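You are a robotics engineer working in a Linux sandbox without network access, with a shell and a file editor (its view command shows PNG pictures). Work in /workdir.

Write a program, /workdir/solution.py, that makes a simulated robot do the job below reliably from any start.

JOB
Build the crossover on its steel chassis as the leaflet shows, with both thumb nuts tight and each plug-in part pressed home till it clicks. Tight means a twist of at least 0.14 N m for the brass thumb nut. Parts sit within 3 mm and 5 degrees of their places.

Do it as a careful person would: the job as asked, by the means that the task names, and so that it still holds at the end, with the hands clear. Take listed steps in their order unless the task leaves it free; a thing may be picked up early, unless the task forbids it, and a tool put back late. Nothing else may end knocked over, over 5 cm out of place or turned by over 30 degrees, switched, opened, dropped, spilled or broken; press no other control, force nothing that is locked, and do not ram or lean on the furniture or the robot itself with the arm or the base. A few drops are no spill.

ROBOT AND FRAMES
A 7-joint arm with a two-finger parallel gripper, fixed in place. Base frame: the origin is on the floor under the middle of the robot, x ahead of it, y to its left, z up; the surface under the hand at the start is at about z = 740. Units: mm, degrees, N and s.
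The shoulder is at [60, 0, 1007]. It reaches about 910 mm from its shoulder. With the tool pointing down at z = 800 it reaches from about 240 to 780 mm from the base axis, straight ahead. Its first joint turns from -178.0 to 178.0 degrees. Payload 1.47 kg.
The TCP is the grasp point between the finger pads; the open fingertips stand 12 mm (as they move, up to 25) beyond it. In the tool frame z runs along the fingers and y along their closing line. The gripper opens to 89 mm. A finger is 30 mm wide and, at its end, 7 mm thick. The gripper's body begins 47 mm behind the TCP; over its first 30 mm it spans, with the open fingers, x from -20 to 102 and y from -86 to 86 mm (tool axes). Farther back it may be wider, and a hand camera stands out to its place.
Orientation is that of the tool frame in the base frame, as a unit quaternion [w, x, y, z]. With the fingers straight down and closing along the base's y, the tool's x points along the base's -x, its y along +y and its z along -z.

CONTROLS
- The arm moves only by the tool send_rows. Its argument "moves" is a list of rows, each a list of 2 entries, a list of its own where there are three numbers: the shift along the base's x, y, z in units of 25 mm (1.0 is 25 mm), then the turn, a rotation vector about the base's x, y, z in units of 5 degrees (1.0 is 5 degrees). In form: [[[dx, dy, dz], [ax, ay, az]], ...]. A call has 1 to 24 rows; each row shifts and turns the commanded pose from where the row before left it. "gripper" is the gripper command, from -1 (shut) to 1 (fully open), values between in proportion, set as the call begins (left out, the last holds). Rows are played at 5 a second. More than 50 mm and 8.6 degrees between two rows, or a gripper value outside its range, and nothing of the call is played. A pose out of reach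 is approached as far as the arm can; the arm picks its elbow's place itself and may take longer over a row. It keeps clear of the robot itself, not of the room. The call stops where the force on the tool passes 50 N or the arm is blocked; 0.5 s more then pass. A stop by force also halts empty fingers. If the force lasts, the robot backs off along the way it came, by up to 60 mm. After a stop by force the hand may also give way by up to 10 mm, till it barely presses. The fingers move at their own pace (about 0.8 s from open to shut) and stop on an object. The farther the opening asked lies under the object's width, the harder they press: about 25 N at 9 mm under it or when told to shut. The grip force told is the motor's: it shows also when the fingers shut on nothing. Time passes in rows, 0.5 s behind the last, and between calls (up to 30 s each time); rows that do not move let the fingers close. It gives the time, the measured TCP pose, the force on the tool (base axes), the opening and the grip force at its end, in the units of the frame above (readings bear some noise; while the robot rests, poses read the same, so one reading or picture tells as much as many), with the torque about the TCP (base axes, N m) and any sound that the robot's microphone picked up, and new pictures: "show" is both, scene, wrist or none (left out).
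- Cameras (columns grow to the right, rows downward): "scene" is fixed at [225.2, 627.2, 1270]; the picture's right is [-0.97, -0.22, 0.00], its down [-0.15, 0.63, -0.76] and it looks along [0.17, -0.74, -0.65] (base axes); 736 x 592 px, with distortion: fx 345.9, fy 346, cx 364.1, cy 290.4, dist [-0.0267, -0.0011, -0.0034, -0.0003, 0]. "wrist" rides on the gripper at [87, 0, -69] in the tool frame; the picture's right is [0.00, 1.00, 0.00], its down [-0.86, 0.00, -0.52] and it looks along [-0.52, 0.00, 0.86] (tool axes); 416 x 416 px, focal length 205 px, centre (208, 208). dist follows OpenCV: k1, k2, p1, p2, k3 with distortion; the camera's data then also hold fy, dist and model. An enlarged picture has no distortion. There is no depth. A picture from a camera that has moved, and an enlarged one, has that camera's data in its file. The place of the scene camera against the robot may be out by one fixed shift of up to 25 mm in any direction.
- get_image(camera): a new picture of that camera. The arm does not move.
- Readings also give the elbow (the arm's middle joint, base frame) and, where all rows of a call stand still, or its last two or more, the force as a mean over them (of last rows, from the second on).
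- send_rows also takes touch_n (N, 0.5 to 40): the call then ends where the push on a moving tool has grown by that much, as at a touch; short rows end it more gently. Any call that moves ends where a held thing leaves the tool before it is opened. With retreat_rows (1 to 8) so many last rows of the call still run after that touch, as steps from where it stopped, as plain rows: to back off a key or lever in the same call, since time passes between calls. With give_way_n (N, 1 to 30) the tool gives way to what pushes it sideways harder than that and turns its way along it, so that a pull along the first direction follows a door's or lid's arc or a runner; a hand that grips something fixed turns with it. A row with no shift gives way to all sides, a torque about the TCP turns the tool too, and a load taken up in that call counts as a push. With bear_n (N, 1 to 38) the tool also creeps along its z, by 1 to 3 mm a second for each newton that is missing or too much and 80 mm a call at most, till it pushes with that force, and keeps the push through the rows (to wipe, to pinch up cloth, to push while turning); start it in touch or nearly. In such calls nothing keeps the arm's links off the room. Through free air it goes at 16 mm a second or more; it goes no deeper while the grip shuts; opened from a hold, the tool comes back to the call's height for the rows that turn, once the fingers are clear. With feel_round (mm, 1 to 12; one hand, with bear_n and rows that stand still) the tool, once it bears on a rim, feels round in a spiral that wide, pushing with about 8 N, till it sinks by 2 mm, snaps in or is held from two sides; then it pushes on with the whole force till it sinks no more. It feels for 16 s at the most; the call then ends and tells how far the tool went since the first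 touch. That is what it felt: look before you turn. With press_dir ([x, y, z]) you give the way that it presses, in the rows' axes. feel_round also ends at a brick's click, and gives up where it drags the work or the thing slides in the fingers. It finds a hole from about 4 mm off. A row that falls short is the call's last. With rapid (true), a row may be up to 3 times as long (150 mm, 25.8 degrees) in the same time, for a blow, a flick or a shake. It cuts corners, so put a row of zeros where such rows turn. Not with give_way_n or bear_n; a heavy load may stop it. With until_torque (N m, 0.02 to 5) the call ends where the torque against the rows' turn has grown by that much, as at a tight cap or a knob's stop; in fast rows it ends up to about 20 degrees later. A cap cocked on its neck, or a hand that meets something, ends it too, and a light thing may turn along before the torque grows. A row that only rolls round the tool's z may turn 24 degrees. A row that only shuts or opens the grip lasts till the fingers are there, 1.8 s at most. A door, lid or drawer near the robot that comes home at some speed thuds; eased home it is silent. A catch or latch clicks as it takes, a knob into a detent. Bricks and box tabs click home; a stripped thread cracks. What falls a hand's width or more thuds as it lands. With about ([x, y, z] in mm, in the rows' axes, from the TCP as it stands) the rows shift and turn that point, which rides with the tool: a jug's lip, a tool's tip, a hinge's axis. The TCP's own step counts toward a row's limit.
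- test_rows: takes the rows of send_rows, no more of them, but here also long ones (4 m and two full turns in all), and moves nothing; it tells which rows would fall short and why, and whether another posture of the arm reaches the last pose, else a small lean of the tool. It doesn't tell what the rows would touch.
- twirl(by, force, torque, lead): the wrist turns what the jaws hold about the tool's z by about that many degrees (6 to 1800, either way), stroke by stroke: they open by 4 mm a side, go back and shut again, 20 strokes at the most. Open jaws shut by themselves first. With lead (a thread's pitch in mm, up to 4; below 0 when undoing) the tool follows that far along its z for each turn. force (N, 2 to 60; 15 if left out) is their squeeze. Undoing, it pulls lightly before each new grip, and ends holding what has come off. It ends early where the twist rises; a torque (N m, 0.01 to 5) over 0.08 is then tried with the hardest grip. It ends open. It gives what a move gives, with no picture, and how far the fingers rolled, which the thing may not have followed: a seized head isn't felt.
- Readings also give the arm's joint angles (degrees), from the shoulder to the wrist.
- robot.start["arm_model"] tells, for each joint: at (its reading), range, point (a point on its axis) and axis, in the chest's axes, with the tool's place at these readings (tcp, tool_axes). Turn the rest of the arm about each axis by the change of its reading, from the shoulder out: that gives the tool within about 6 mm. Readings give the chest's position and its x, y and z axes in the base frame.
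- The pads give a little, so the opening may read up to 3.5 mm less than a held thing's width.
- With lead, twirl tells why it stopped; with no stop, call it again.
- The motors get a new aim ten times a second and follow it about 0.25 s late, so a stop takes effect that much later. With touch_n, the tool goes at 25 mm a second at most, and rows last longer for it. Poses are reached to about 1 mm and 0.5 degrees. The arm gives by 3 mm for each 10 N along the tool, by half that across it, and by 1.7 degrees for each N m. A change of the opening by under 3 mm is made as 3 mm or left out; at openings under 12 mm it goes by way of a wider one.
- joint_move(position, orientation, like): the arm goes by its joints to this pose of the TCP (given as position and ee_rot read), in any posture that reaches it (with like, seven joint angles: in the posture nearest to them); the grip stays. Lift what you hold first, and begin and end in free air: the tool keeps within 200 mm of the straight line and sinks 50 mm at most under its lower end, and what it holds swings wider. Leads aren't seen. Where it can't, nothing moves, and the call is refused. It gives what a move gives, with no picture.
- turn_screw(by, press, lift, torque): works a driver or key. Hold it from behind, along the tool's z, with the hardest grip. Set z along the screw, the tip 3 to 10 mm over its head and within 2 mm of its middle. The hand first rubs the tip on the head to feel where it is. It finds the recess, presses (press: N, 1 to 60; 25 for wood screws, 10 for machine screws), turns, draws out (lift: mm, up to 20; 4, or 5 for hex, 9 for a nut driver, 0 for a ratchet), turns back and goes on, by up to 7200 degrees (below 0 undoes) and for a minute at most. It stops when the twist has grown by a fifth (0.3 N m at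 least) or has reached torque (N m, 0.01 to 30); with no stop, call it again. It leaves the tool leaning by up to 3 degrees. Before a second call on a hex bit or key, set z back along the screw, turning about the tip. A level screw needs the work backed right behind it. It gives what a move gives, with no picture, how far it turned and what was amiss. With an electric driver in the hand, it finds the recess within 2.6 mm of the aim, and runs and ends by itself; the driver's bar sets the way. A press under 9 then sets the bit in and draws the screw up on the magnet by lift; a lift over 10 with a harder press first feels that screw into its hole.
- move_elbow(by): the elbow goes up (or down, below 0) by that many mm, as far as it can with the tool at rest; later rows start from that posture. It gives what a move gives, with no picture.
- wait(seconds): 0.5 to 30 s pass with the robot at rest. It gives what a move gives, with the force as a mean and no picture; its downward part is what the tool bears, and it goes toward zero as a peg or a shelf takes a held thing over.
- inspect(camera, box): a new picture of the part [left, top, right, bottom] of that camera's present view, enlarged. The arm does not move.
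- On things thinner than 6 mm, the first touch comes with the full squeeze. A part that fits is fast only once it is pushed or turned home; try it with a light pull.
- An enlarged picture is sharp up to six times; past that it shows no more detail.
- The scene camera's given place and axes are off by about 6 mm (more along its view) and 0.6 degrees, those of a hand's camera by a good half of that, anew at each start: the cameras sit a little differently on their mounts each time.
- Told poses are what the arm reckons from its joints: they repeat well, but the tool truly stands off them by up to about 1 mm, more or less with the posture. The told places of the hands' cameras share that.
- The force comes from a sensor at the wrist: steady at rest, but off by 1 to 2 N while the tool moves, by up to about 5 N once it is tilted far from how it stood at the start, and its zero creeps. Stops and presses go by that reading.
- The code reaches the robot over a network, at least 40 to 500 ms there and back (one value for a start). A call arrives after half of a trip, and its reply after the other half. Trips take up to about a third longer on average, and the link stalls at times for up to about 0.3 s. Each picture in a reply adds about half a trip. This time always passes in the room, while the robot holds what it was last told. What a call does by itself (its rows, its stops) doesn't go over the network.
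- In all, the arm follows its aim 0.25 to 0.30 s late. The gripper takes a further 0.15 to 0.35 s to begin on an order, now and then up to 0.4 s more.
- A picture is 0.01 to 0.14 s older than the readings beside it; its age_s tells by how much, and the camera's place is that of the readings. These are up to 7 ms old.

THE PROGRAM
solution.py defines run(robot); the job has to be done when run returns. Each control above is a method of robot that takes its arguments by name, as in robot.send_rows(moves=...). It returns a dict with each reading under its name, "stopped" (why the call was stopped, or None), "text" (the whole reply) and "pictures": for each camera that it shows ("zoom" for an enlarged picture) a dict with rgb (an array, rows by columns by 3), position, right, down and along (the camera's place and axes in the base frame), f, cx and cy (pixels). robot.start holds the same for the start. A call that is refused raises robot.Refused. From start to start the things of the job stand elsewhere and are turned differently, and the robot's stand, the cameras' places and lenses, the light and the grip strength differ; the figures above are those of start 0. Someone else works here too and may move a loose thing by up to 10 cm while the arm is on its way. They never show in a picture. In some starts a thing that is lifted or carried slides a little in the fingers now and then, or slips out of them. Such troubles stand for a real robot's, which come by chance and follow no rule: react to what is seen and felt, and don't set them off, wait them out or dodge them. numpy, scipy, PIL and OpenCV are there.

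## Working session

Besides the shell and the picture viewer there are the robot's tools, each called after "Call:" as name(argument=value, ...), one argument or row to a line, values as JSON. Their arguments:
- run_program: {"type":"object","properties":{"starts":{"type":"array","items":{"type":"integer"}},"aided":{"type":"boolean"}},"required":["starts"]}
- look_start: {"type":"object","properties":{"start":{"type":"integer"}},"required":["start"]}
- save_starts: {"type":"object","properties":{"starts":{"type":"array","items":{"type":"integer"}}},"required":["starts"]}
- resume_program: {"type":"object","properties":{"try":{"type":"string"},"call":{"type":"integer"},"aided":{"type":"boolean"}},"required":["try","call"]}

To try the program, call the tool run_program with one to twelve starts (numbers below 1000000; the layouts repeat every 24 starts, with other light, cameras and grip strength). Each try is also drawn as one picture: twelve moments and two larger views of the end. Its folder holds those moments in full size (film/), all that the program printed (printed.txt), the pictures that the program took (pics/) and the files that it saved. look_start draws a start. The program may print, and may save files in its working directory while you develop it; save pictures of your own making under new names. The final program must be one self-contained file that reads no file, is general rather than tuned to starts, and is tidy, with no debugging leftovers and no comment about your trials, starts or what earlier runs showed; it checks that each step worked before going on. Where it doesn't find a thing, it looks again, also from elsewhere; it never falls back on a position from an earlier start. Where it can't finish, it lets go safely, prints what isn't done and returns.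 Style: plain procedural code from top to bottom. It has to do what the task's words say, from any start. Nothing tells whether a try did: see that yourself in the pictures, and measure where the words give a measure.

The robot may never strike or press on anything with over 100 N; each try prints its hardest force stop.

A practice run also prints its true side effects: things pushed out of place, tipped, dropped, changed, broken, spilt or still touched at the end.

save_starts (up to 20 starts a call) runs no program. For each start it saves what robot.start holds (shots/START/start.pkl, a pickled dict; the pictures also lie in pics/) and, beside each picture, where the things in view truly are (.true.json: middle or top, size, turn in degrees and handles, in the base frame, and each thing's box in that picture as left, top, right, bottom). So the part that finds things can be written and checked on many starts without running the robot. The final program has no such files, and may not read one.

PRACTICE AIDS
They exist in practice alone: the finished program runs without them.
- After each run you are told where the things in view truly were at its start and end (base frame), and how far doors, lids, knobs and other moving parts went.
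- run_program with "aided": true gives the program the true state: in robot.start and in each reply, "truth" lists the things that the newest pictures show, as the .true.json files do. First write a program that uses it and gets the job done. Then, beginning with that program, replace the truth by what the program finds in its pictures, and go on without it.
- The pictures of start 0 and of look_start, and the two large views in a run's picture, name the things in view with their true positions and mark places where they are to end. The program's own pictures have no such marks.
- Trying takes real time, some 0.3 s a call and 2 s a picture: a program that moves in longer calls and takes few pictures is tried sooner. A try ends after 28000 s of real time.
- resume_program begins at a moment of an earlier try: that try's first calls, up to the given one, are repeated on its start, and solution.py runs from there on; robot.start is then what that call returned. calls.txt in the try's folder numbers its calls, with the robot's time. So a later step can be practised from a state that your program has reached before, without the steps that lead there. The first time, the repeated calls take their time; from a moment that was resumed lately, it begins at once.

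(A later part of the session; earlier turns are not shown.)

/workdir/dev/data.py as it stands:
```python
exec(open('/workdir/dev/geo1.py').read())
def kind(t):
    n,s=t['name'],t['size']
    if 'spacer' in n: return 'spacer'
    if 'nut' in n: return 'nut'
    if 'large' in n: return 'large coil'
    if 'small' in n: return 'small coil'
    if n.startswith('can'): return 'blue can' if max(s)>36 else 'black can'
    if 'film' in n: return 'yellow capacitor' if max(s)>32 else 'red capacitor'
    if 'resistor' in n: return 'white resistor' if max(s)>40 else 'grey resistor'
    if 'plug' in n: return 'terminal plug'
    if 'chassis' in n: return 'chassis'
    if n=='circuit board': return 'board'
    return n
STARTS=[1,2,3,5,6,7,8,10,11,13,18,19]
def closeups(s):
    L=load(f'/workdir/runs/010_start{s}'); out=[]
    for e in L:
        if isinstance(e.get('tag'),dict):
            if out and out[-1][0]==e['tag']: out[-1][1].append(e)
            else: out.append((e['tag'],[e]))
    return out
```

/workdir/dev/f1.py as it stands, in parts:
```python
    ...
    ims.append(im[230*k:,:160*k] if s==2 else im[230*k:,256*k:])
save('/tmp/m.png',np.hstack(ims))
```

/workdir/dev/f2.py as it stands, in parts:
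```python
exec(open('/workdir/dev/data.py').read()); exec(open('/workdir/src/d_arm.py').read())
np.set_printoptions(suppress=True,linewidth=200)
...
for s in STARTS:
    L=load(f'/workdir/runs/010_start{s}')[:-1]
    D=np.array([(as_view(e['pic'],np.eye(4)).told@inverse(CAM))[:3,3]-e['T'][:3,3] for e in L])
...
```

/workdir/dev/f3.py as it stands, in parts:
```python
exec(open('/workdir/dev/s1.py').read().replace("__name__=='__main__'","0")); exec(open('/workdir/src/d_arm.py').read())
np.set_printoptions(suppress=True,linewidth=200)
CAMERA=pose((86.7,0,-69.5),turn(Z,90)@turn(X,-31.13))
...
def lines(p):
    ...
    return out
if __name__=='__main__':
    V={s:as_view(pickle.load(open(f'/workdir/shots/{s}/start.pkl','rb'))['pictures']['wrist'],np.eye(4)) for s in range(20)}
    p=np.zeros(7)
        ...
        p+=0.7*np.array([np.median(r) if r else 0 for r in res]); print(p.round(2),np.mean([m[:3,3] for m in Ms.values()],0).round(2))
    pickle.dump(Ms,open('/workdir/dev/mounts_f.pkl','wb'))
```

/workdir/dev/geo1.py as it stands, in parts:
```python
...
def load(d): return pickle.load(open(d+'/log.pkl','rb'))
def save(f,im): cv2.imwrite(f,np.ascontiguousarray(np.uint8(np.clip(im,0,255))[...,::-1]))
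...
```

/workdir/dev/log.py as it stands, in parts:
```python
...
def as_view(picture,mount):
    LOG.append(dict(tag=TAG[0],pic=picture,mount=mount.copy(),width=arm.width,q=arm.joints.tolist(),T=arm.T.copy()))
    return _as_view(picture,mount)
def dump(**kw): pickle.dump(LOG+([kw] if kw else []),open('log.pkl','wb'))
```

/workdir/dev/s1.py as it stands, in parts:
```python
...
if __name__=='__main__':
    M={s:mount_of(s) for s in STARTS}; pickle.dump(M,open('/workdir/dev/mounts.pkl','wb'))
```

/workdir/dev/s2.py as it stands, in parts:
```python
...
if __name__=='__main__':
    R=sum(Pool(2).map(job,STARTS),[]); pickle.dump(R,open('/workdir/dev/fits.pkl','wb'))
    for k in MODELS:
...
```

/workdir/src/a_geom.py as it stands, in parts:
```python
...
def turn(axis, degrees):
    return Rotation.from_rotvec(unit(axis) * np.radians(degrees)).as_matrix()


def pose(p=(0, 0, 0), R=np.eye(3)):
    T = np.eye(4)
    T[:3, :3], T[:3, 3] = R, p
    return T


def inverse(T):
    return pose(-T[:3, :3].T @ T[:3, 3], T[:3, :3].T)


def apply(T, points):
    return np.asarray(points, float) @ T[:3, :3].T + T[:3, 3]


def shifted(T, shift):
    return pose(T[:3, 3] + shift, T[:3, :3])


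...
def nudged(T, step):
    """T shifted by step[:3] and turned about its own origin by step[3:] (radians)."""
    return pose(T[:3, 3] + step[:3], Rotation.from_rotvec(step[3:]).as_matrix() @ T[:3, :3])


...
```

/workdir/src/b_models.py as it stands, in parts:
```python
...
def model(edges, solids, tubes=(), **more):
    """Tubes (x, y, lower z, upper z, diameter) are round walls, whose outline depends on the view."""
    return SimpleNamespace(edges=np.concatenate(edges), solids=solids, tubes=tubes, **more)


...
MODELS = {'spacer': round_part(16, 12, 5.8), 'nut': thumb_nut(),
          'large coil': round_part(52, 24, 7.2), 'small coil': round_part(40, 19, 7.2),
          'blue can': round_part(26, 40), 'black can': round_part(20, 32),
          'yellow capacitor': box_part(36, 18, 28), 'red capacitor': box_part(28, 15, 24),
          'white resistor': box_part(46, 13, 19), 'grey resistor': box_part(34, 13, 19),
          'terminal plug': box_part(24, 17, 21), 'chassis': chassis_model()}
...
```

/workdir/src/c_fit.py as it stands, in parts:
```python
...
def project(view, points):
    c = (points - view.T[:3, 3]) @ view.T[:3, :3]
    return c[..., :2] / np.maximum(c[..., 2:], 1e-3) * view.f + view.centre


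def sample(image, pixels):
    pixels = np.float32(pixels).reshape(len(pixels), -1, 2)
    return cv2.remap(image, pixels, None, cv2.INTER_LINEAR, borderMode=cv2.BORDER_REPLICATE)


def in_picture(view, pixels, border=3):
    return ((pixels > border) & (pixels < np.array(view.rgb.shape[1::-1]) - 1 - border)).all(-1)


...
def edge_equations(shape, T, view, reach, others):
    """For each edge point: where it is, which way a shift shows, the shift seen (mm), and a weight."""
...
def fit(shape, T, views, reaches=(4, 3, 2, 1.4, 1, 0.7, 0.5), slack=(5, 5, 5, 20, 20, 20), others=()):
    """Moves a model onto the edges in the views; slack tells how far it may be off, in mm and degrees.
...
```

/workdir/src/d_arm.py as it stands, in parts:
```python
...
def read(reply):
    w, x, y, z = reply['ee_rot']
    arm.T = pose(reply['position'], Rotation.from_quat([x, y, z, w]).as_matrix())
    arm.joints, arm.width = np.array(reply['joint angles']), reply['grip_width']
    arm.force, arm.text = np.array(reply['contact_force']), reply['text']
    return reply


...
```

```bash
cd /workdir && cat > dev/f4.py <<'E'
exec(open('/workdir/dev/f3.py').read().replace("__name__=='__main__'","0"))
MF=pickle.load(open('/workdir/dev/mounts_f.pkl','rb')); R=pickle.load(open('/workdir/dev/fits.pkl','rb'))
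def calib2(pairs,reaches=(3,2,1.5,1,1,0.7,0.7,0.7)):
    # turn the camera about the point between the fingers
    n=len(pairs); pivot=inverse(CAMERA)@pose((0,0,0)); rot=np.zeros(3); base=[[v.T.copy() for v in views] for _,_,views in pairs]
    for reach in reaches:
        H=np.eye(6*n+3)*1e-3; g=np.zeros(6*n+3)
        for i,(shape,T,views) in enumerate(pairs):
            for v in views:
                P,W,s,w=edge_equations(shape,T,v,reach,())
                if not len(P): continue
                tool=v.T@pivot
                J=np.zeros((len(P),6*n+3)); J[:,6*i:6*i+6]=np.c_[W,np.cross(P-T[:3,3],W)]
                J[:,-3:]=-np.cross(P-tool[:3,3],W)@tool[:3,:3]
                H+=(J.T*w)@J; g+=J.T@(w*s)
        st=0.5/np.radians(.3)**2; H[-3:,-3:]+=np.eye(3)*st; g[-3:]-=st*rot
        d=np.linalg.solve(H,g); rot+=d[-3:]
        for i in range(n):
            pairs[i][1]=nudged(pairs[i][1],d[6*i:6*i+6])
            for v,b in zip(pairs[i][2],base[i]): v.T=b@pivot@nudged(np.eye(4),np.r_[0,0,0,rot])@inverse(pivot)
    return pivot@nudged(np.eye(4),np.r_[0,0,0,rot])@inverse(pivot),np.degrees(rot)
out={}
for s in (1,2,5,6,7,10,11,13,18):
    L=load(f'/workdir/runs/010_start{s}'); truth=L[-1]['truth']; L=L[:-1]
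    off=np.mean([(as_view(e['pic'],np.eye(4)).told@inverse(CAMERA))[:3,3]-e['T'][:3,3] for e in L],0)
    def mk(e,m):
        v=as_view(e['pic'],m); v.T=shifted(v.T,-off); return v
    def ev(m):
        E=[]
        for (t,es),r in zip(closeups(s),[r for r in R if r[0]==s]):
            if r[4]<0.35 or r[5]>8: continue
            T,sup=fit(MODELS[r[1]],r[3],[mk(e,m) for e in es],(3,2,1.5,1,1,.7,.5,.5),(20,20,20,20,20,20))
            E.append(np.r_[T[:3,3]-t['centre'],sup])
        return f'{np.median(E,0).round(2)} sd {np.std(E,0)[:3].round(1)}'
    c=[t for t in truth if 'chassis' in t['name']][0]; T=pose((*c['centre'][:2],748),turn(Z,c['yaw']))
    pairs=[[MODELS['chassis'],T,[mk(e,MF[s]) for e in L if e['tag']=='calib']]]
    dm,rot=calib2(pairs); out[s]=(MF[s]@dm,off)
    print(s,'fingers',ev(MF[s]),'| +chassis',rot.round(2),(pairs[0][1]-T)[:3,3].round(1),ev(MF[s]@dm))
pickle.dump(out,open('/workdir/dev/mounts_c.pkl','wb'))
E
python3 dev/f4.py
```

```text
1 mount [ 1.6  -2.79  1.46] [ 0.17 -0.26 -0.21] [0.23 0.31 0.4  0.23] chassis err [-0.2  0.1  0.4] 0.3
2 mount [-2.13  0.08  3.05] [-0.33 -0.06  0.03] [0.38 0.38 0.47 0.37] chassis err [-0.8  0.4 -0. ] 0.42
3 mount [ 1.6 -0.7  2.1] [-0.01  0.21  0.07] [0.09 0.14 0.41 0.28] chassis err [-0.3 -1.   0. ] 0.23
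5 mount [ 1.54  0.27 -2.53] [0.3  0.27 0.12] [0.36 0.44 0.37 0.44] chassis err [ 0.3 -0.7  0. ] 0.41
6 mount [ 1.17  0.13 -0.89] [-0.21 -0.08 -0.09] [0.47 0.43 0.45 0.45] chassis err [ 0.7 -0.2  0. ] 0.46
7 mount [ 1.82 -2.35  3.69] [ 0.15  0.06 -0.03] [0.4  0.36 0.49 0.38] chassis err [0.6 0.8 0.1] 0.41
8 mount [-0.65  1.36 -1.53] [0.02 0.15 0.11] [0.22 0.17 0.31 0.09] chassis err [-0.   0.2 -0. ] 0.19
10 mount [-1.46  1.75  2.83] [-0.03 -0.1  -0.01] [0.42 0.43 0.36 0.46] chassis err [-0.3  0.3 -0. ] 0.42
11 mount [-1.4  -2.15  2.4 ] [0.16 0.05 0.08] [0.48 0.39 0.4  0.41] chassis err [1.2 0.9 0. ] 0.43
13 mount [ 0.57 -2.01  7.06] [-0.07  0.15  0.07] [0.43 0.53 0.43 0.38] chassis err [-1.2 -0.9  0. ] 0.44
18 mount [ 1.1   2.22 -4.81] [-0.18 -0.12 -0.1 ] [0.37 0.51 0.31 0.47] chassis err [ 0.2  0.1 -0. ] 0.41
19 mount [1.11 0.39 0.2 ] [ 0.17 -0.09 -0.09] [0.1  0.11 0.27 0.29] chassis err [-0.4 -0.6 -0. ] 0.2
1 fingers [-0.04 -0.69 -0.15  0.47] sd [0.5 0.4 0.9] | +chassis [-0.01  0.29  0.02] [ 0.5 -0.3  1.1] [ 0.16 -0.78 -0.44  0.52] sd [0.5 0.3 0.8]
2 fingers [-0.2   0.07 -1.7   0.58] sd [0.6 0.4 1. ] | +chassis [-0.07 -0.04 -0.07] [-0.1 -0.1 -0.4] [-0.23  0.02 -1.65  0.56] sd [0.6 0.4 1. ]
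5 fingers [-0.78  0.39 -1.07  0.42] sd [1.6 0.7 2.4] | +chassis [-0.1   0.74  0.04] [-0.2  0.  -0.1] [-0.1   0.04 -1.5   0.65] sd [0.6 0.4 0.8]
6 fingers [-0.12 -0.2  -1.08  0.54] sd [0.5 0.4 0.9] | +chassis [-0.04  0.2   0.  ] [ 1.  -0.3  0.2] [ 0.11 -0.37 -1.17  0.56] sd [0.5 0.3 0.8]
7 fingers [-1.02  0.68 -2.82  0.38] sd [0.6 0.7 1.4] | +chassis [0.07 0.4  0.06] [ 0.2  0.3 -1.7] [-0.77  0.58 -3.26  0.48] sd [0.3 0.4 1. ]
10 fingers [-0.39  0.41 -1.05  0.56] sd [0.6 0.6 1.6] | +chassis [0.13 0.41 0.05] [ 0.8 -0.1 -0. ] [ 0.06  0.37 -0.88  0.55] sd [0.5 0.6 1.2]
11 fingers [-0.28  0.34 -1.56  0.52] sd [0.3 0.3 0.7] | +chassis [-0.12  0.5   0.04] [ 0.6  0.3 -0.7] [-0.01  0.06 -1.49  0.52] sd [0.3 0.3 0.6]
13 fingers [-0.82  0.38 -1.94  0.5 ] sd [0.9 0.9 1.6] | +chassis [-0.22  0.28  0.02] [-0.6 -0.2 -0.1] [-0.42 -0.07 -1.6   0.61] sd [0.8 0.8 1.5]
18 fingers [-0.41  0.01 -2.31  0.44] sd [0.8 0.5 1.3] | +chassis [ 0.21 -0.09  0.02] [-0.7  0.5 -1.2] [-0.44  0.23 -2.    0.48] sd [0.8 0.4 1.3]
```

```bash
cd /workdir && sed -i 's/^exec(open(.\/workdir\/dev\/s1.py.).read().replace("__name__==.__main__.","0")); /exec(open("\/workdir\/dev\/s1.py").read().split("if __name__")[0]); /' dev/f3.py && cat > dev/f5.py <<'E'
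exec(open('/workdir/dev/f3.py').read().rsplit("\nif __name__",1)[0])
MC=pickle.load(open('/workdir/dev/mounts_c.pkl','rb')); R=pickle.load(open('/workdir/dev/fits.pkl','rb'))
rows=[]
for s,(m,off) in MC.items():
    for (t,es),r in zip(closeups(s),[r for r in R if r[0]==s]):
        if r[4]<0.45 or r[5]>8: continue
        for j,e in enumerate(es):
            v=as_view(e['pic'],m); v.T=shifted(v.T,-off)
            T,sup=fit(MODELS[r[1]],r[3],[v],(3,2,1.5,1,1,.7,.5,.5),(20,20,20,20,20,20))
            a,b=apply(inverse(v.T),T[:3,3]),apply(inverse(v.T),t['centre'])
            rows.append((s,j,*(a[:2]*b[2]/a[2]-b[:2]),a[2]-b[2],*b,radius2 if 0 else np.hypot(t['centre'][0]-60,t['centre'][1]),list(MODELS).index(r[1]),e['pic']['age_s']))
rows=np.array(rows)
for name,sel in [('hover',rows[:,1]==1),('left',(rows[:,1]==0)&(rows[:,5]>0)),('right',(rows[:,1]==0)&(rows[:,5]<0))]:
    print(name,sel.sum(),rows[sel,2:8].mean(0).round(2),rows[sel,2:5].std(0).round(2))
for k in range(11): print(list(MODELS)[k],np.median(rows[rows[:,9]==k,2:5],0).round(2))
for s in MC: print(s,[rows[(rows[:,0]==s)&sel,2:4].mean(0).round(2) for sel in (rows[:,1]==1,(rows[:,1]==0)&(rows[:,5]>0),(rows[:,1]==0)&(rows[:,5]<0))])
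E
python3 dev/f5.py 2>&1 | grep -v Warn
```

```text
  return _methods._mean(a, axis=axis, dtype=dtype,
  ret = um.true_divide(
  for s in MC: print(s,[rows[(rows[:,0]==s)&sel,2:4].mean(0).round(2) for sel in (rows[:,1]==1,(rows[:,1]==0)&(rows[:,5]>0),(rows[:,1]==0)&(rows[:,5]<0))])
hover 80 [ -0.03  -0.66   2.51  -0.16  -0.78 175.04] [0.43 0.42 1.79]
left 61 [ -0.44  -0.28   2.33  60.06 -28.22 158.51] [0.53 0.3  1.73]
right 19 [  0.54  -0.39   1.23 -60.9  -28.83 164.08] [0.24 0.49 1.09]
spacer [ 0.3  -0.5   1.08]
nut [-0.17 -0.5   2.5 ]
large coil [-0.35 -0.57  1.72]
small coil [-0.04 -0.33  1.14]
blue can [ 0.07 -0.82  4.75]
black can [nan nan nan]
yellow capacitor [-0.17 -0.63  3.6 ]
red capacitor [-0.58 -0.43  2.88]
white resistor [-0.17 -0.25  3.97]
grey resistor [-0.22 -0.6   2.14]
terminal plug [-0.5  -0.45  0.76]
1 [array([0.51, 0.07]), array([ 0.57, -0.32]), array([0.8 , 0.16])]
2 [array([ 0.  , -0.78]), array([-0.41, -0.32]), array([ 0.37, -0.49])]
5 [array([-0.08, -0.59]), array([-0.49, -0.3 ]), array([ 0.62, -0.03])]
6 [array([ 0.43, -0.51]), array([ 0.05, -0.31]), array([ 0.88, -1.49])]
7 [array([-0.4 , -0.95]), array([-1.27, -0.17]), array([ 0.74, -0.38])]
10 [array([-0.24, -0.56]), array([-0.52, -0.23]), array([nan, nan])]
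11 [array([-0.08, -0.96]), array([-0.51, -0.58]), array([ 0.16, -0.71])]
13 [array([ 0.  , -0.51]), array([-0.48, -0.15]), array([0.49, 0.05])]
18 [array([-0.29, -0.98]), array([-1.  , -0.04]), array([ 0.37, -1.1 ])]
```

```bash
cd /workdir && cat > dev/f6.py <<'E'
src=open('/workdir/dev/f3.py').read()
exec(src.rsplit("\nif __name__",1)[0])
MF=pickle.load(open('/workdir/dev/mounts_f.pkl','rb'))
good=[s for s in range(20) if s not in (3,8,17,19)]
V={s:as_view(pickle.load(open(f'/workdir/shots/{s}/start.pkl','rb'))['pictures']['wrist'],np.eye(4)) for s in good}
for d in ((0,0,-1.4),(0,-0.4,-1.4)):
    p=np.zeros(7)
    for it in range(8):
        res=[[] for _ in range(7)]
        for s,v in V.items():
            v.T=v.told@MF[s]@pose(d); T=v.told@inverse(CAMERA); L=lines(p); shape=model(L,[])
            P,W,sh,w=edge_equations(shape,T,v,1.0,()); A=np.concatenate(L)
            for j in range(7):
                q=p.copy(); q[j]+=0.01; B=np.concatenate(lines(q))
                if len(A)!=len(B) or len(P)!=len(A): continue
                e=100*((B[:,0]-A[:,0])@T[:3,:3].T*W).sum(1); res[j].append((w*e*sh).sum()/(w*e*e).sum())
        p+=0.7*np.array([np.median(r) if r else 0 for r in res])
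    print(d,p.round(2))
E
python3 dev/f6.py; for d in "0,0,-1.4" "0,-0.4,-1.4"; do sed -e 's/^exec(open(.\/workdir\/dev\/f3.py.).*/exec(open("\/workdir\/dev\/f3.py").read().rsplit("\\nif __name__",1)[0])/' -e "s/^def calib2/MF={s:m@pose(($d)) for s,m in MF.items()}\ndef calib2/" dev/f4.py > /tmp/f4.py; python3 /tmp/f4.py; done
```

```text
(0, 0, -1.4) [ 0.59  0.56  0.46  0.34 -0.86  0.56  0.63]
(0, -0.4, -1.4) [ 0.47  0.44  0.61  0.48 -0.28  0.81  0.87]
1 fingers [ 0.18 -0.65  0.57  0.58] sd [0.5 0.2 0.6] | +chassis [-0.03  0.07 -0.02] [ 0.6 -0.2  2.4] [ 0.24 -0.77  0.49  0.58] sd [0.5 0.2 0.6]
2 fingers [ 0.21 -0.32 -1.26  0.52] sd [0.5 0.5 1.1] | +chassis [-0.07 -0.21 -0.05] [0.  0.1 0.7] [-0.05 -0.25 -1.09  0.6 ] sd [0.5 0.4 1. ]
5 fingers [-0.51  0.37 -0.4   0.53] sd [0.9 0.5 1.3] | +chassis [-0.08  0.56  0.  ] [-0.2 -0.   1.1] [ 0.01 -0.07 -0.76  0.64] sd [0.3 0.3 0.6]
6 fingers [ 0.33 -0.45 -0.26  0.58] sd [0.3 0.3 0.6] | +chassis [-0.03  0.03 -0.  ] [ 1.  -0.3  1.4] [ 0.34 -0.5  -0.3   0.57] sd [0.4 0.3 0.5]
7 fingers [-0.74  0.43 -2.24  0.51] sd [0.3 0.4 0.9] | +chassis [0.06 0.2  0.03] [-0.   0.3 -0.3] [-0.55  0.39 -2.29  0.52] sd [0.3 0.4 0.7]
10 fingers [0.09 0.16 0.32 0.6 ] sd [0.4 0.6 1.2] | +chassis [0.13 0.23 0.03] [ 0.7 -0.2  1.1] [0.27 0.23 0.16 0.62] sd [0.4 0.5 1.1]
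11 fingers [-0.06  0.29 -0.7   0.55] sd [0.2 0.2 0.7] | +chassis [-0.14  0.3   0.05] [0.7 0.2 0.7] [ 0.1  -0.07 -0.52  0.6 ] sd [0.3 0.4 0.8]
13 fingers [-0.24  0.27 -0.77  0.54] sd [0.8 0.7 1.5] | +chassis [-0.19  0.16  0.  ] [-0.6 -0.4  0.8] [-0.14  0.05 -0.78  0.57] sd [0.9 0.7 1.6]
18 fingers [ 0.12 -0.22 -1.12  0.44] sd [0.9 0.6 1.8] | +chassis [ 0.2  -0.3   0.02] [-0.6  0.4 -0.1] [-0.14  0.2  -1.18  0.48] sd [0.7 0.4 1.3]
1 fingers [ 0.46 -0.78  0.04  0.55] sd [0.6 0.3 0.7] | +chassis [-0.03 -0.03 -0.04] [ 0.6 -0.1  2.2] [ 0.45 -0.82  0.09  0.56] sd [0.6 0.3 0.7]
2 fingers [ 0.37 -0.48 -1.7   0.53] sd [0.6 0.6 1.3] | +chassis [-0.07 -0.31 -0.04] [0.  0.1 0.5] [ 0.08 -0.34 -1.5   0.55] sd [0.5 0.4 1.1]
5 fingers [-0.29  0.1  -0.72  0.61] sd [0.6 0.3 0.8] | +chassis [-0.09  0.47 -0.01] [-0.1  0.   1. ] [ 0.24 -0.02 -1.15  0.63] sd [0.4 0.3 0.9]
6 fingers [ 0.51 -0.52 -0.67  0.55] sd [0.4 0.4 0.5] | +chassis [-0.02 -0.05 -0.01] [ 1.  -0.3  1.2] [ 0.45 -0.54 -0.63  0.55] sd [0.4 0.3 0.5]
7 fingers [-0.5   0.3  -2.58  0.51] sd [0.3 0.4 0.7] | +chassis [0.05 0.11 0.01] [-0.   0.3 -0.4] [-0.53  0.3  -2.77  0.51] sd [0.4 0.3 0.7]
10 fingers [ 0.26  0.04 -0.07  0.61] sd [0.4 0.5 1. ] | +chassis [0.13 0.15 0.03] [ 0.6 -0.1  0.9] [ 0.34  0.13 -0.38  0.61] sd [0.5 0.5 1.1]
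11 fingers [ 0.22  0.15 -0.95  0.54] sd [0.3 0.3 0.9] | +chassis [-0.15  0.21  0.05] [0.7 0.2 0.6] [ 0.27 -0.17 -0.99  0.6 ] sd [0.4 0.4 0.9]
13 fingers [ 0.05  0.24 -1.06  0.51] sd [0.9 0.7 1.7] | +chassis [-0.2   0.08  0.  ] [-0.5 -0.5  0.6] [ 0.04 -0.05 -1.19  0.52] sd [0.9 0.7 1.8]
18 fingers [ 0.31 -0.24 -1.46  0.44] sd [0.9 0.8 1.9] | +chassis [ 0.2  -0.4   0.01] [-0.5  0.4 -0.2] [ 0.02  0.17 -1.47  0.46] sd [0.8 0.5 1.4]
```

```bash
cd /workdir
cat > dev/c1.py <<'E'
exec(open("/workdir/dev/s1.py").read().split("if __name__")[0])
import matplotlib; matplotlib.use('Agg'); import matplotlib.pyplot as plt
M=pickle.load(open('/workdir/dev/mounts.pkl','rb')); R=pickle.load(open('/workdir/dev/fits.pkl','rb'))
def tone(rgb):
    l=np.log(rgb+8.0); return np.stack([l[...,0]-l[...,1],l[...,1]-l[...,2],l[...,1]],-1)
D={}
for s in STARTS:
    L=load(f'/workdir/runs/010_start{s}'); truth=L[-1]['truth']
    V=[as_view(e['pic'],M[s]) for e in L if e.get('tag')=='survey']
    wood=np.median(np.concatenate([tone(v.rgb[:120:4,::4]).reshape(-1,3) for v in V[6:9]]),0)
    print(s,wood.round(2),[round(float(np.median(tone(v.rgb)[...,2])),2) for v in V])
    def add(k,P):
        for v in V:
            px=project(v,P)
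            if in_picture(v,px).all(): D.setdefault(k,[]).append(np.median(tone(sample(v.rgb,px)[:,0]),0)-wood)
    for r in R:
        if r[0]==s and r[4]>0.25 and r[5]<10:
            top=r[2]['foot_top_z'][1]; h=min(r[2]['size'][:2])/3.2
            add(r[1],np.array([(r[3][0,3]+h*np.cos(a),r[3][1,3]+h*np.sin(a),top-1) for a in range(12)]))
    rng=np.random.default_rng(0)
    for t in truth:
        c=np.array(t['centre'])
        if t['name']=='component board':
            for i in range(12): add('mat',c+np.r_[rng.uniform(-100,100,2),4]+rng.normal(0,1,(3,3)))
        if 'chassis' in t['name']:
            for i in range(8): add('chassis',c+np.r_[rng.uniform(-55,55,2),-22]+rng.normal(0,1,(3,3)))
        if t['name']=='circuit board':
            for i in range(8): add('board',c+np.r_[rng.uniform(-50,50,2),-8]+rng.normal(0,8,(9,3)))
    for i in range(30): add('wood',np.r_[rng.uniform(370,450),rng.uniform(-200,300),740]+rng.normal(0,1,(3,3)))
    for i in range(10): add('wood',np.r_[rng.uniform(830,850),rng.uniform(-200,500),740]+rng.normal(0,1,(3,3)))
f,ax=plt.subplots(1,2,figsize=(16,9))
for i,(k,d) in enumerate(D.items()):
    d=np.array(d); print(k,len(d),np.median(d,0).round(2),np.percentile(d,5,axis=0).round(2),np.percentile(d,95,axis=0).round(2))
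    ax[0].plot(d[:,0],d[:,1],'.x+o'[i%4],ms=4,label=k,c=plt.cm.tab20(i)); ax[1].plot(d[:,0]+d[:,1],d[:,2],'.x+o'[i%4],ms=4,c=plt.cm.tab20(i))
ax[0].legend(); plt.tight_layout(); plt.savefig('/tmp/m.png',dpi=85)
E
python3 dev/c1.py
```

```text
Traceback (most recent call last):
  File "/workdir/dev/c1.py", line 2, in <module>
    import matplotlib; matplotlib.use('Agg'); import matplotlib.pyplot as plt
    ^^^^^^^^^^^^^^^^^
ModuleNotFoundError: No module named 'matplotlib'
```

```bash
cd /workdir && python3 - <<'E'
s=open('dev/c1.py').read().replace("import matplotlib; matplotlib.use('Agg'); import matplotlib.pyplot as plt\n","")
s=s[:s.index('f,ax=plt')]+'''
np.set_printoptions(suppress=True)
for i,(k,d) in enumerate(D.items()):
    d=np.array(d); print(f'{k:17}',len(d),np.median(d,0).round(2),np.percentile(d,3,axis=0).round(2),np.percentile(d,97,axis=0).round(2))
'''
open('dev/c1.py','w').write(s)
E
python3 dev/c1.py
```

```text
1 [-0.03  0.04  4.81] [4.84, 4.88, 4.89, 4.89, 4.82, 4.69, 4.77, 4.93, 4.85, 4.71]
2 [0.08 0.21 5.02] [4.99, 4.9, 4.98, 5.0, 4.65, 4.5, 4.91, 5.07, 5.11, 5.0]
3 [0.03 0.04 5.1 ] [4.95, 5.16, 5.14, 5.2, 5.17, 5.0, 5.0, 5.12, 5.07, 4.96]
5 [0.11 0.25 4.92] [4.96, 4.97, 4.87, 4.85, 4.79, 4.52, 4.78, 4.97, 4.98, 4.75]
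6 [0.05 0.07 5.16] [4.93, 5.05, 5.1, 5.06, 5.13, 5.02, 5.19, 5.16, 5.12, 4.97]
7 [0.05 0.09 5.07] [5.04, 5.03, 5.01, 5.09, 4.95, 4.83, 5.03, 5.08, 5.06, 4.88]
8 [0.12 0.13 4.97] [4.84, 5.05, 4.9, 4.98, 4.89, 4.81, 4.96, 5.08, 5.0, 4.85]
10 [0.07 0.15 4.86] [4.94, 4.92, 4.86, 4.89, 4.66, 4.33, 4.76, 4.87, 4.93, 4.79]
11 [0.05 0.06 4.9 ] [4.81, 4.87, 4.91, 4.91, 4.76, 4.69, 4.85, 4.96, 4.85, 4.7]
13 [0.01 0.05 4.88] [4.73, 4.84, 4.92, 4.99, 4.77, 4.42, 4.91, 4.95, 4.82, 4.7]
18 [0.07 0.11 5.02] [4.94, 5.01, 5.0, 5.06, 5.07, 5.0, 5.01, 5.0, 4.99, 4.85]
19 [0.03 0.24 4.91] [4.88, 4.96, 4.99, 5.01, 5.0, 4.72, 5.0, 4.98, 5.02, 4.68]
blue can          32 [-0.29 -0.44 -0.38] [-0.43 -0.66 -0.52] [-0.12 -0.21 -0.04]
nut               42 [ 0.21  0.62 -0.19] [-0.04  0.02 -1.02] [0.26 0.71 0.53]
grey resistor     29 [-0.03 -0.03 -0.09] [-0.03 -0.2  -0.28] [-0.02 -0.02  0.24]
black can         39 [ 0.01 -0.03 -0.92] [-0.01 -0.21 -1.19] [ 0.02 -0.01 -0.48]
red capacitor     36 [ 0.59  0.01 -0.37] [ 0.37 -0.14 -0.82] [1.01 0.11 0.09]
yellow capacitor  38 [0.16 0.83 0.22] [0.02 0.45 0.06] [0.18 1.17 0.46]
white resistor    37 [0.01 0.02 0.39] [-0.07 -0.14  0.21] [0.03 0.04 0.54]
large coil        23 [0.   0.02 0.45] [-0.06 -0.13  0.33] [0.01 0.04 0.57]
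small coil        23 [0.01 0.02 0.47] [-0.07 -0.13  0.35] [0.02 0.04 0.59]
spacer            86 [0.02 0.06 0.35] [-0.03 -0.11 -0.11] [0.1  0.14 0.5 ]
chassis           355 [-0.   -0.01  0.3 ] [-0.07 -0.17 -0.07] [0.01 0.01 0.64]
board             256 [-0.23  0.21 -0.37] [-0.42 -0.07 -0.93] [0.13 0.57 0.01]
mat               309 [-0.07 -0.05 -0.05] [-0.09 -0.07 -0.52] [0.1 0.4 0.4]
wood              1053 [ 0.14  0.19 -0.01] [ 0.   -0.05 -0.27] [0.16 0.21 0.18]
terminal plug     19 [ 0.53  0.57 -0.18] [ 0.28  0.2  -0.34] [0.61 0.87 0.2 ]
```

```bash
cd /workdir && sed -i 's/v.rgb\[:120:4,::4\]/v.rgb[300::4,::4]/' dev/c1.py && python3 dev/c1.py | cut -c1-100
```

```text
1 [0.11 0.24 4.83] [4.84, 4.88, 4.89, 4.89, 4.82, 4.69, 4.77, 4.93, 4.85, 4.71]
2 [0.21 0.27 5.09] [4.99, 4.9, 4.98, 5.0, 4.65, 4.5, 4.91, 5.07, 5.11, 5.0]
3 [0.17 0.23 5.02] [4.95, 5.16, 5.14, 5.2, 5.17, 5.0, 5.0, 5.12, 5.07, 4.96]
5 [0.24 0.27 4.9 ] [4.96, 4.97, 4.87, 4.85, 4.79, 4.52, 4.78, 4.97, 4.98, 4.75]
6 [0.19 0.26 5.14] [4.93, 5.05, 5.1, 5.06, 5.13, 5.02, 5.19, 5.16, 5.12, 4.97]
7 [0.18 0.29 5.01] [5.04, 5.03, 5.01, 5.09, 4.95, 4.83, 5.03, 5.08, 5.06, 4.88]
8 [0.25 0.32 4.98] [4.84, 5.05, 4.9, 4.98, 4.89, 4.81, 4.96, 5.08, 5.0, 4.85]
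10 [0.21 0.33 4.86] [4.94, 4.92, 4.86, 4.89, 4.66, 4.33, 4.76, 4.87, 4.93, 4.79]
11 [0.19 0.25 4.87] [4.81, 4.87, 4.91, 4.91, 4.76, 4.69, 4.85, 4.96, 4.85, 4.7]
13 [0.15 0.24 4.89] [4.73, 4.84, 4.92, 4.99, 4.77, 4.42, 4.91, 4.95, 4.82, 4.7]
18 [0.2  0.31 4.93] [4.94, 5.01, 5.0, 5.06, 5.07, 5.0, 5.01, 5.0, 4.99, 4.85]
19 [0.15 0.27 4.99] [4.88, 4.96, 4.99, 5.01, 5.0, 4.72, 5.0, 4.98, 5.02, 4.68]
blue can          32 [-0.43 -0.61 -0.34] [-0.57 -0.68 -0.55] [-0.25 -0.4  -0.07]
nut               42 [ 0.08  0.45 -0.22] [-0.18 -0.18 -1.01] [0.12 0.52 0.61]
grey resistor     29 [-0.16 -0.22 -0.08] [-0.17 -0.23 -0.28] [-0.16 -0.21  0.17]
black can         39 [-0.13 -0.22 -0.93] [-0.15 -0.23 -1.17] [-0.11 -0.19 -0.4 ]
red capacitor     36 [ 0.46 -0.17 -0.33] [ 0.23 -0.2  -0.84] [ 0.86 -0.09  0.11]
yellow capacitor  38 [0.02 0.68 0.23] [-0.11  0.29  0.01] [0.05 1.01 0.54]
white resistor    37 [-0.13 -0.16  0.39] [-0.2  -0.19  0.2 ] [-0.11 -0.15  0.53]
large coil        23 [-0.13 -0.16  0.49] [-0.19 -0.22  0.3 ] [-0.12 -0.15  0.58]
small coil        23 [-0.13 -0.16  0.49] [-0.2  -0.2   0.38] [-0.11 -0.14  0.58]
spacer            86 [-0.11 -0.12  0.36] [-0.16 -0.15 -0.13] [-0.04 -0.04  0.52]
chassis           355 [-0.14 -0.2   0.31] [-0.2  -0.25 -0.06] [-0.12 -0.18  0.65]
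board             256 [-0.36  0.05 -0.37] [-0.56 -0.15 -0.92] [-0.    0.38  0.04]
mat               309 [-0.21 -0.24 -0.03] [-0.23 -0.25 -0.45] [-0.04  0.21  0.46]
wood              1053 [0.   0.   0.01] [-0.12 -0.15 -0.28] [0.02 0.02 0.18]
terminal plug     19 [ 0.4   0.37 -0.12] [ 0.15  0.   -0.29] [0.47 0.68 0.24]
```

```bash
cd /workdir && python3 - <<'E'
exec(open('/workdir/dev/data.py').read())
import json
seen={}
for s in range(20):
    for f in ('scene','wrist'):
        for t in json.load(open(f'/workdir/shots/{s}/pics/000_{f}.true.json'))['things']:
            if kind(t) not in MODELS and 'size' in t: seen.setdefault(t['name'],{})[s]=(t['centre'],t['size'],t['yaw'])
for s in STARTS:
    for t in load(f'/workdir/runs/010_start{s}')[-1]['truth']:
        if kind(t) not in MODELS and 'size' in t: seen.setdefault(t['name'],{})[s]=(t['centre'],t['size'],t['yaw'])
for k,v in seen.items(): print(k,list(v.values())[0][1],{s:(*map(int,x[0][:2]),int(x[2])) for s,x in v.items()})
ims=[]
for s in range(20):
    v=as_view(pickle.load(open(f'/workdir/shots/{s}/start.pkl','rb'))['pictures']['wrist'],np.eye(4))
    xs,ys=np.meshgrid(np.arange(900,100,-4),np.arange(560,-560,-4),indexing='ij')
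    im=cv2.remap(v.rgb,np.float32(project(v,np.stack([xs,ys,0*xs+740],-1))),None,cv2.INTER_LINEAR)
    im[150,::4]=(255,0,255); cv2.putText(im,str(s),(2,190),0,0.5,(255,0,255),1); ims.append(im)
save('/tmp/m.png',np.vstack([np.hstack(ims[i:i+5]) for i in range(0,20,5)]))
E
```

```text
Traceback (most recent call last):
  File "<stdin>", line 7, in <module>
  File "<string>", line 3, in kind
KeyError: 'size'
```

View /tmp/m.png

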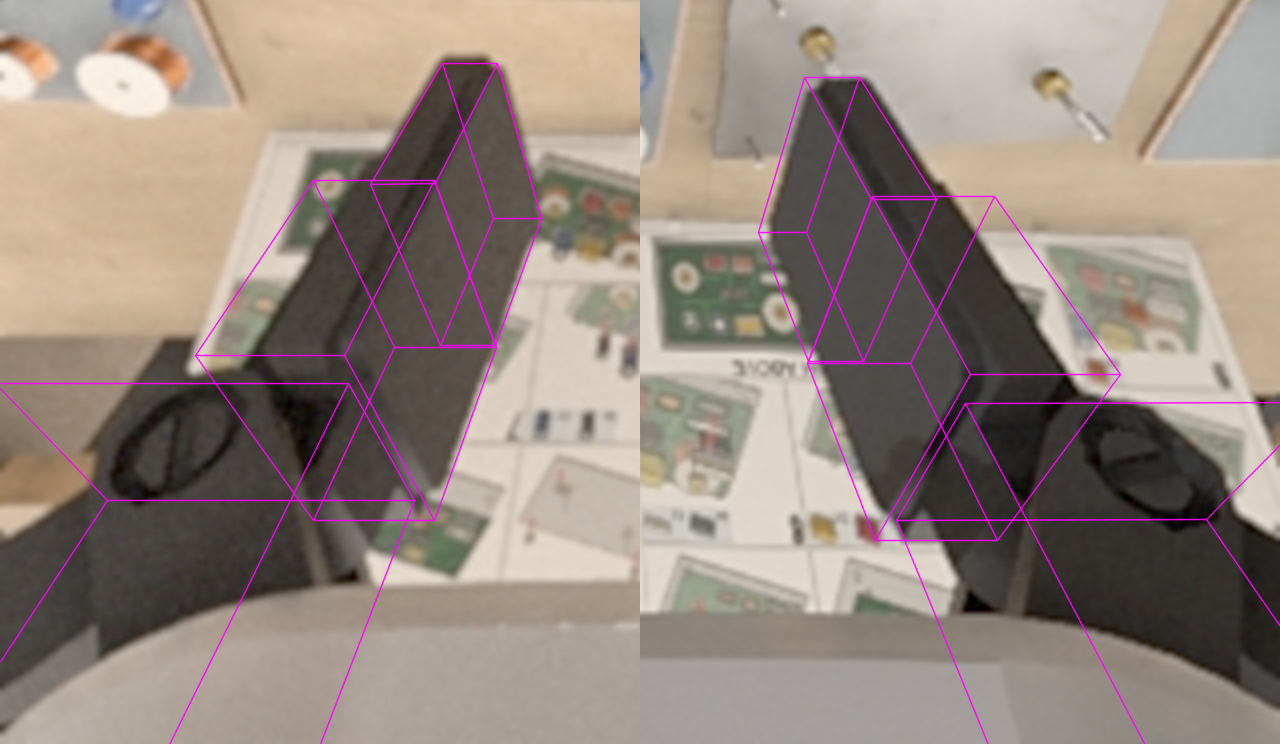

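```bash
cd /workdir && python3 - <<'E'
exec(open('/workdir/dev/data.py').read())
import json
seen={}
for s in range(20):
    for f in ('scene','wrist'):
        for t in json.load(open(f'/workdir/shots/{s}/pics/000_{f}.true.json'))['things']:
            if 'size' in t and kind(t) not in MODELS: seen.setdefault(t['name'],{})[s]=(t['centre'],t['size'],t['yaw'])
for s in STARTS:
    for t in load(f'/workdir/runs/010_start{s}')[-1]['truth']:
        if 'size' in t and kind(t) not in MODELS: seen.setdefault(t['name'],{})[s]=(t['centre'],t['size'],t['yaw'])
for k,v in seen.items(): print(k,list(v.values())[0][1],{s:(*map(int,x[0][:2]),int(x[2])) for s,x in v.items()})
ims=[]
for s in range(20):
    v=as_view(pickle.load(open(f'/workdir/shots/{s}/start.pkl','rb'))['pictures']['wrist'],np.eye(4))
    xs,ys=np.meshgrid(np.arange(900,100,-4),np.arange(560,-560,-4),indexing='ij')
    im=cv2.remap(v.rgb,np.float32(project(v,np.stack([xs,ys,0*xs+740],-1))),None,cv2.INTER_LINEAR)
    im[150,::4]=(255,0,255); cv2.putText(im,str(s),(2,190),0,0.5,(255,0,255),1); ims.append(im)
save('/tmp/m2.png',np.vstack([np.hstack(ims[i:i+5]) for i in range(0,20,5)]))
E
```

```text
circuit board rest [260.0, 240.0, 20.0] {1: (715, 460, -90), 3: (665, 510, -90), 6: (665, 510, -90), 7: (665, 460, -90), 10: (665, 360, -90), 11: (665, 460, -90), 18: (665, 510, -90)}
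component board [240.0, 240.0, 8.0] {6: (665, -60, -90), 7: (665, -110, -90), 10: (669, -209, -88), 1: (715, -110, -90), 3: (665, -60, -90), 11: (665, -110, -90), 18: (665, -60, -90)}
crossover leaflet [420.0, 193.0, 265.0] {1: (991, 78, -88), 6: (945, 209, -90), 7: (933, 127, -91), 10: (904, 164, -90), 18: (912, 258, -91)}
wash crate [450.0, 576.0, 50.0] {10: (568, -600, -90)}
```

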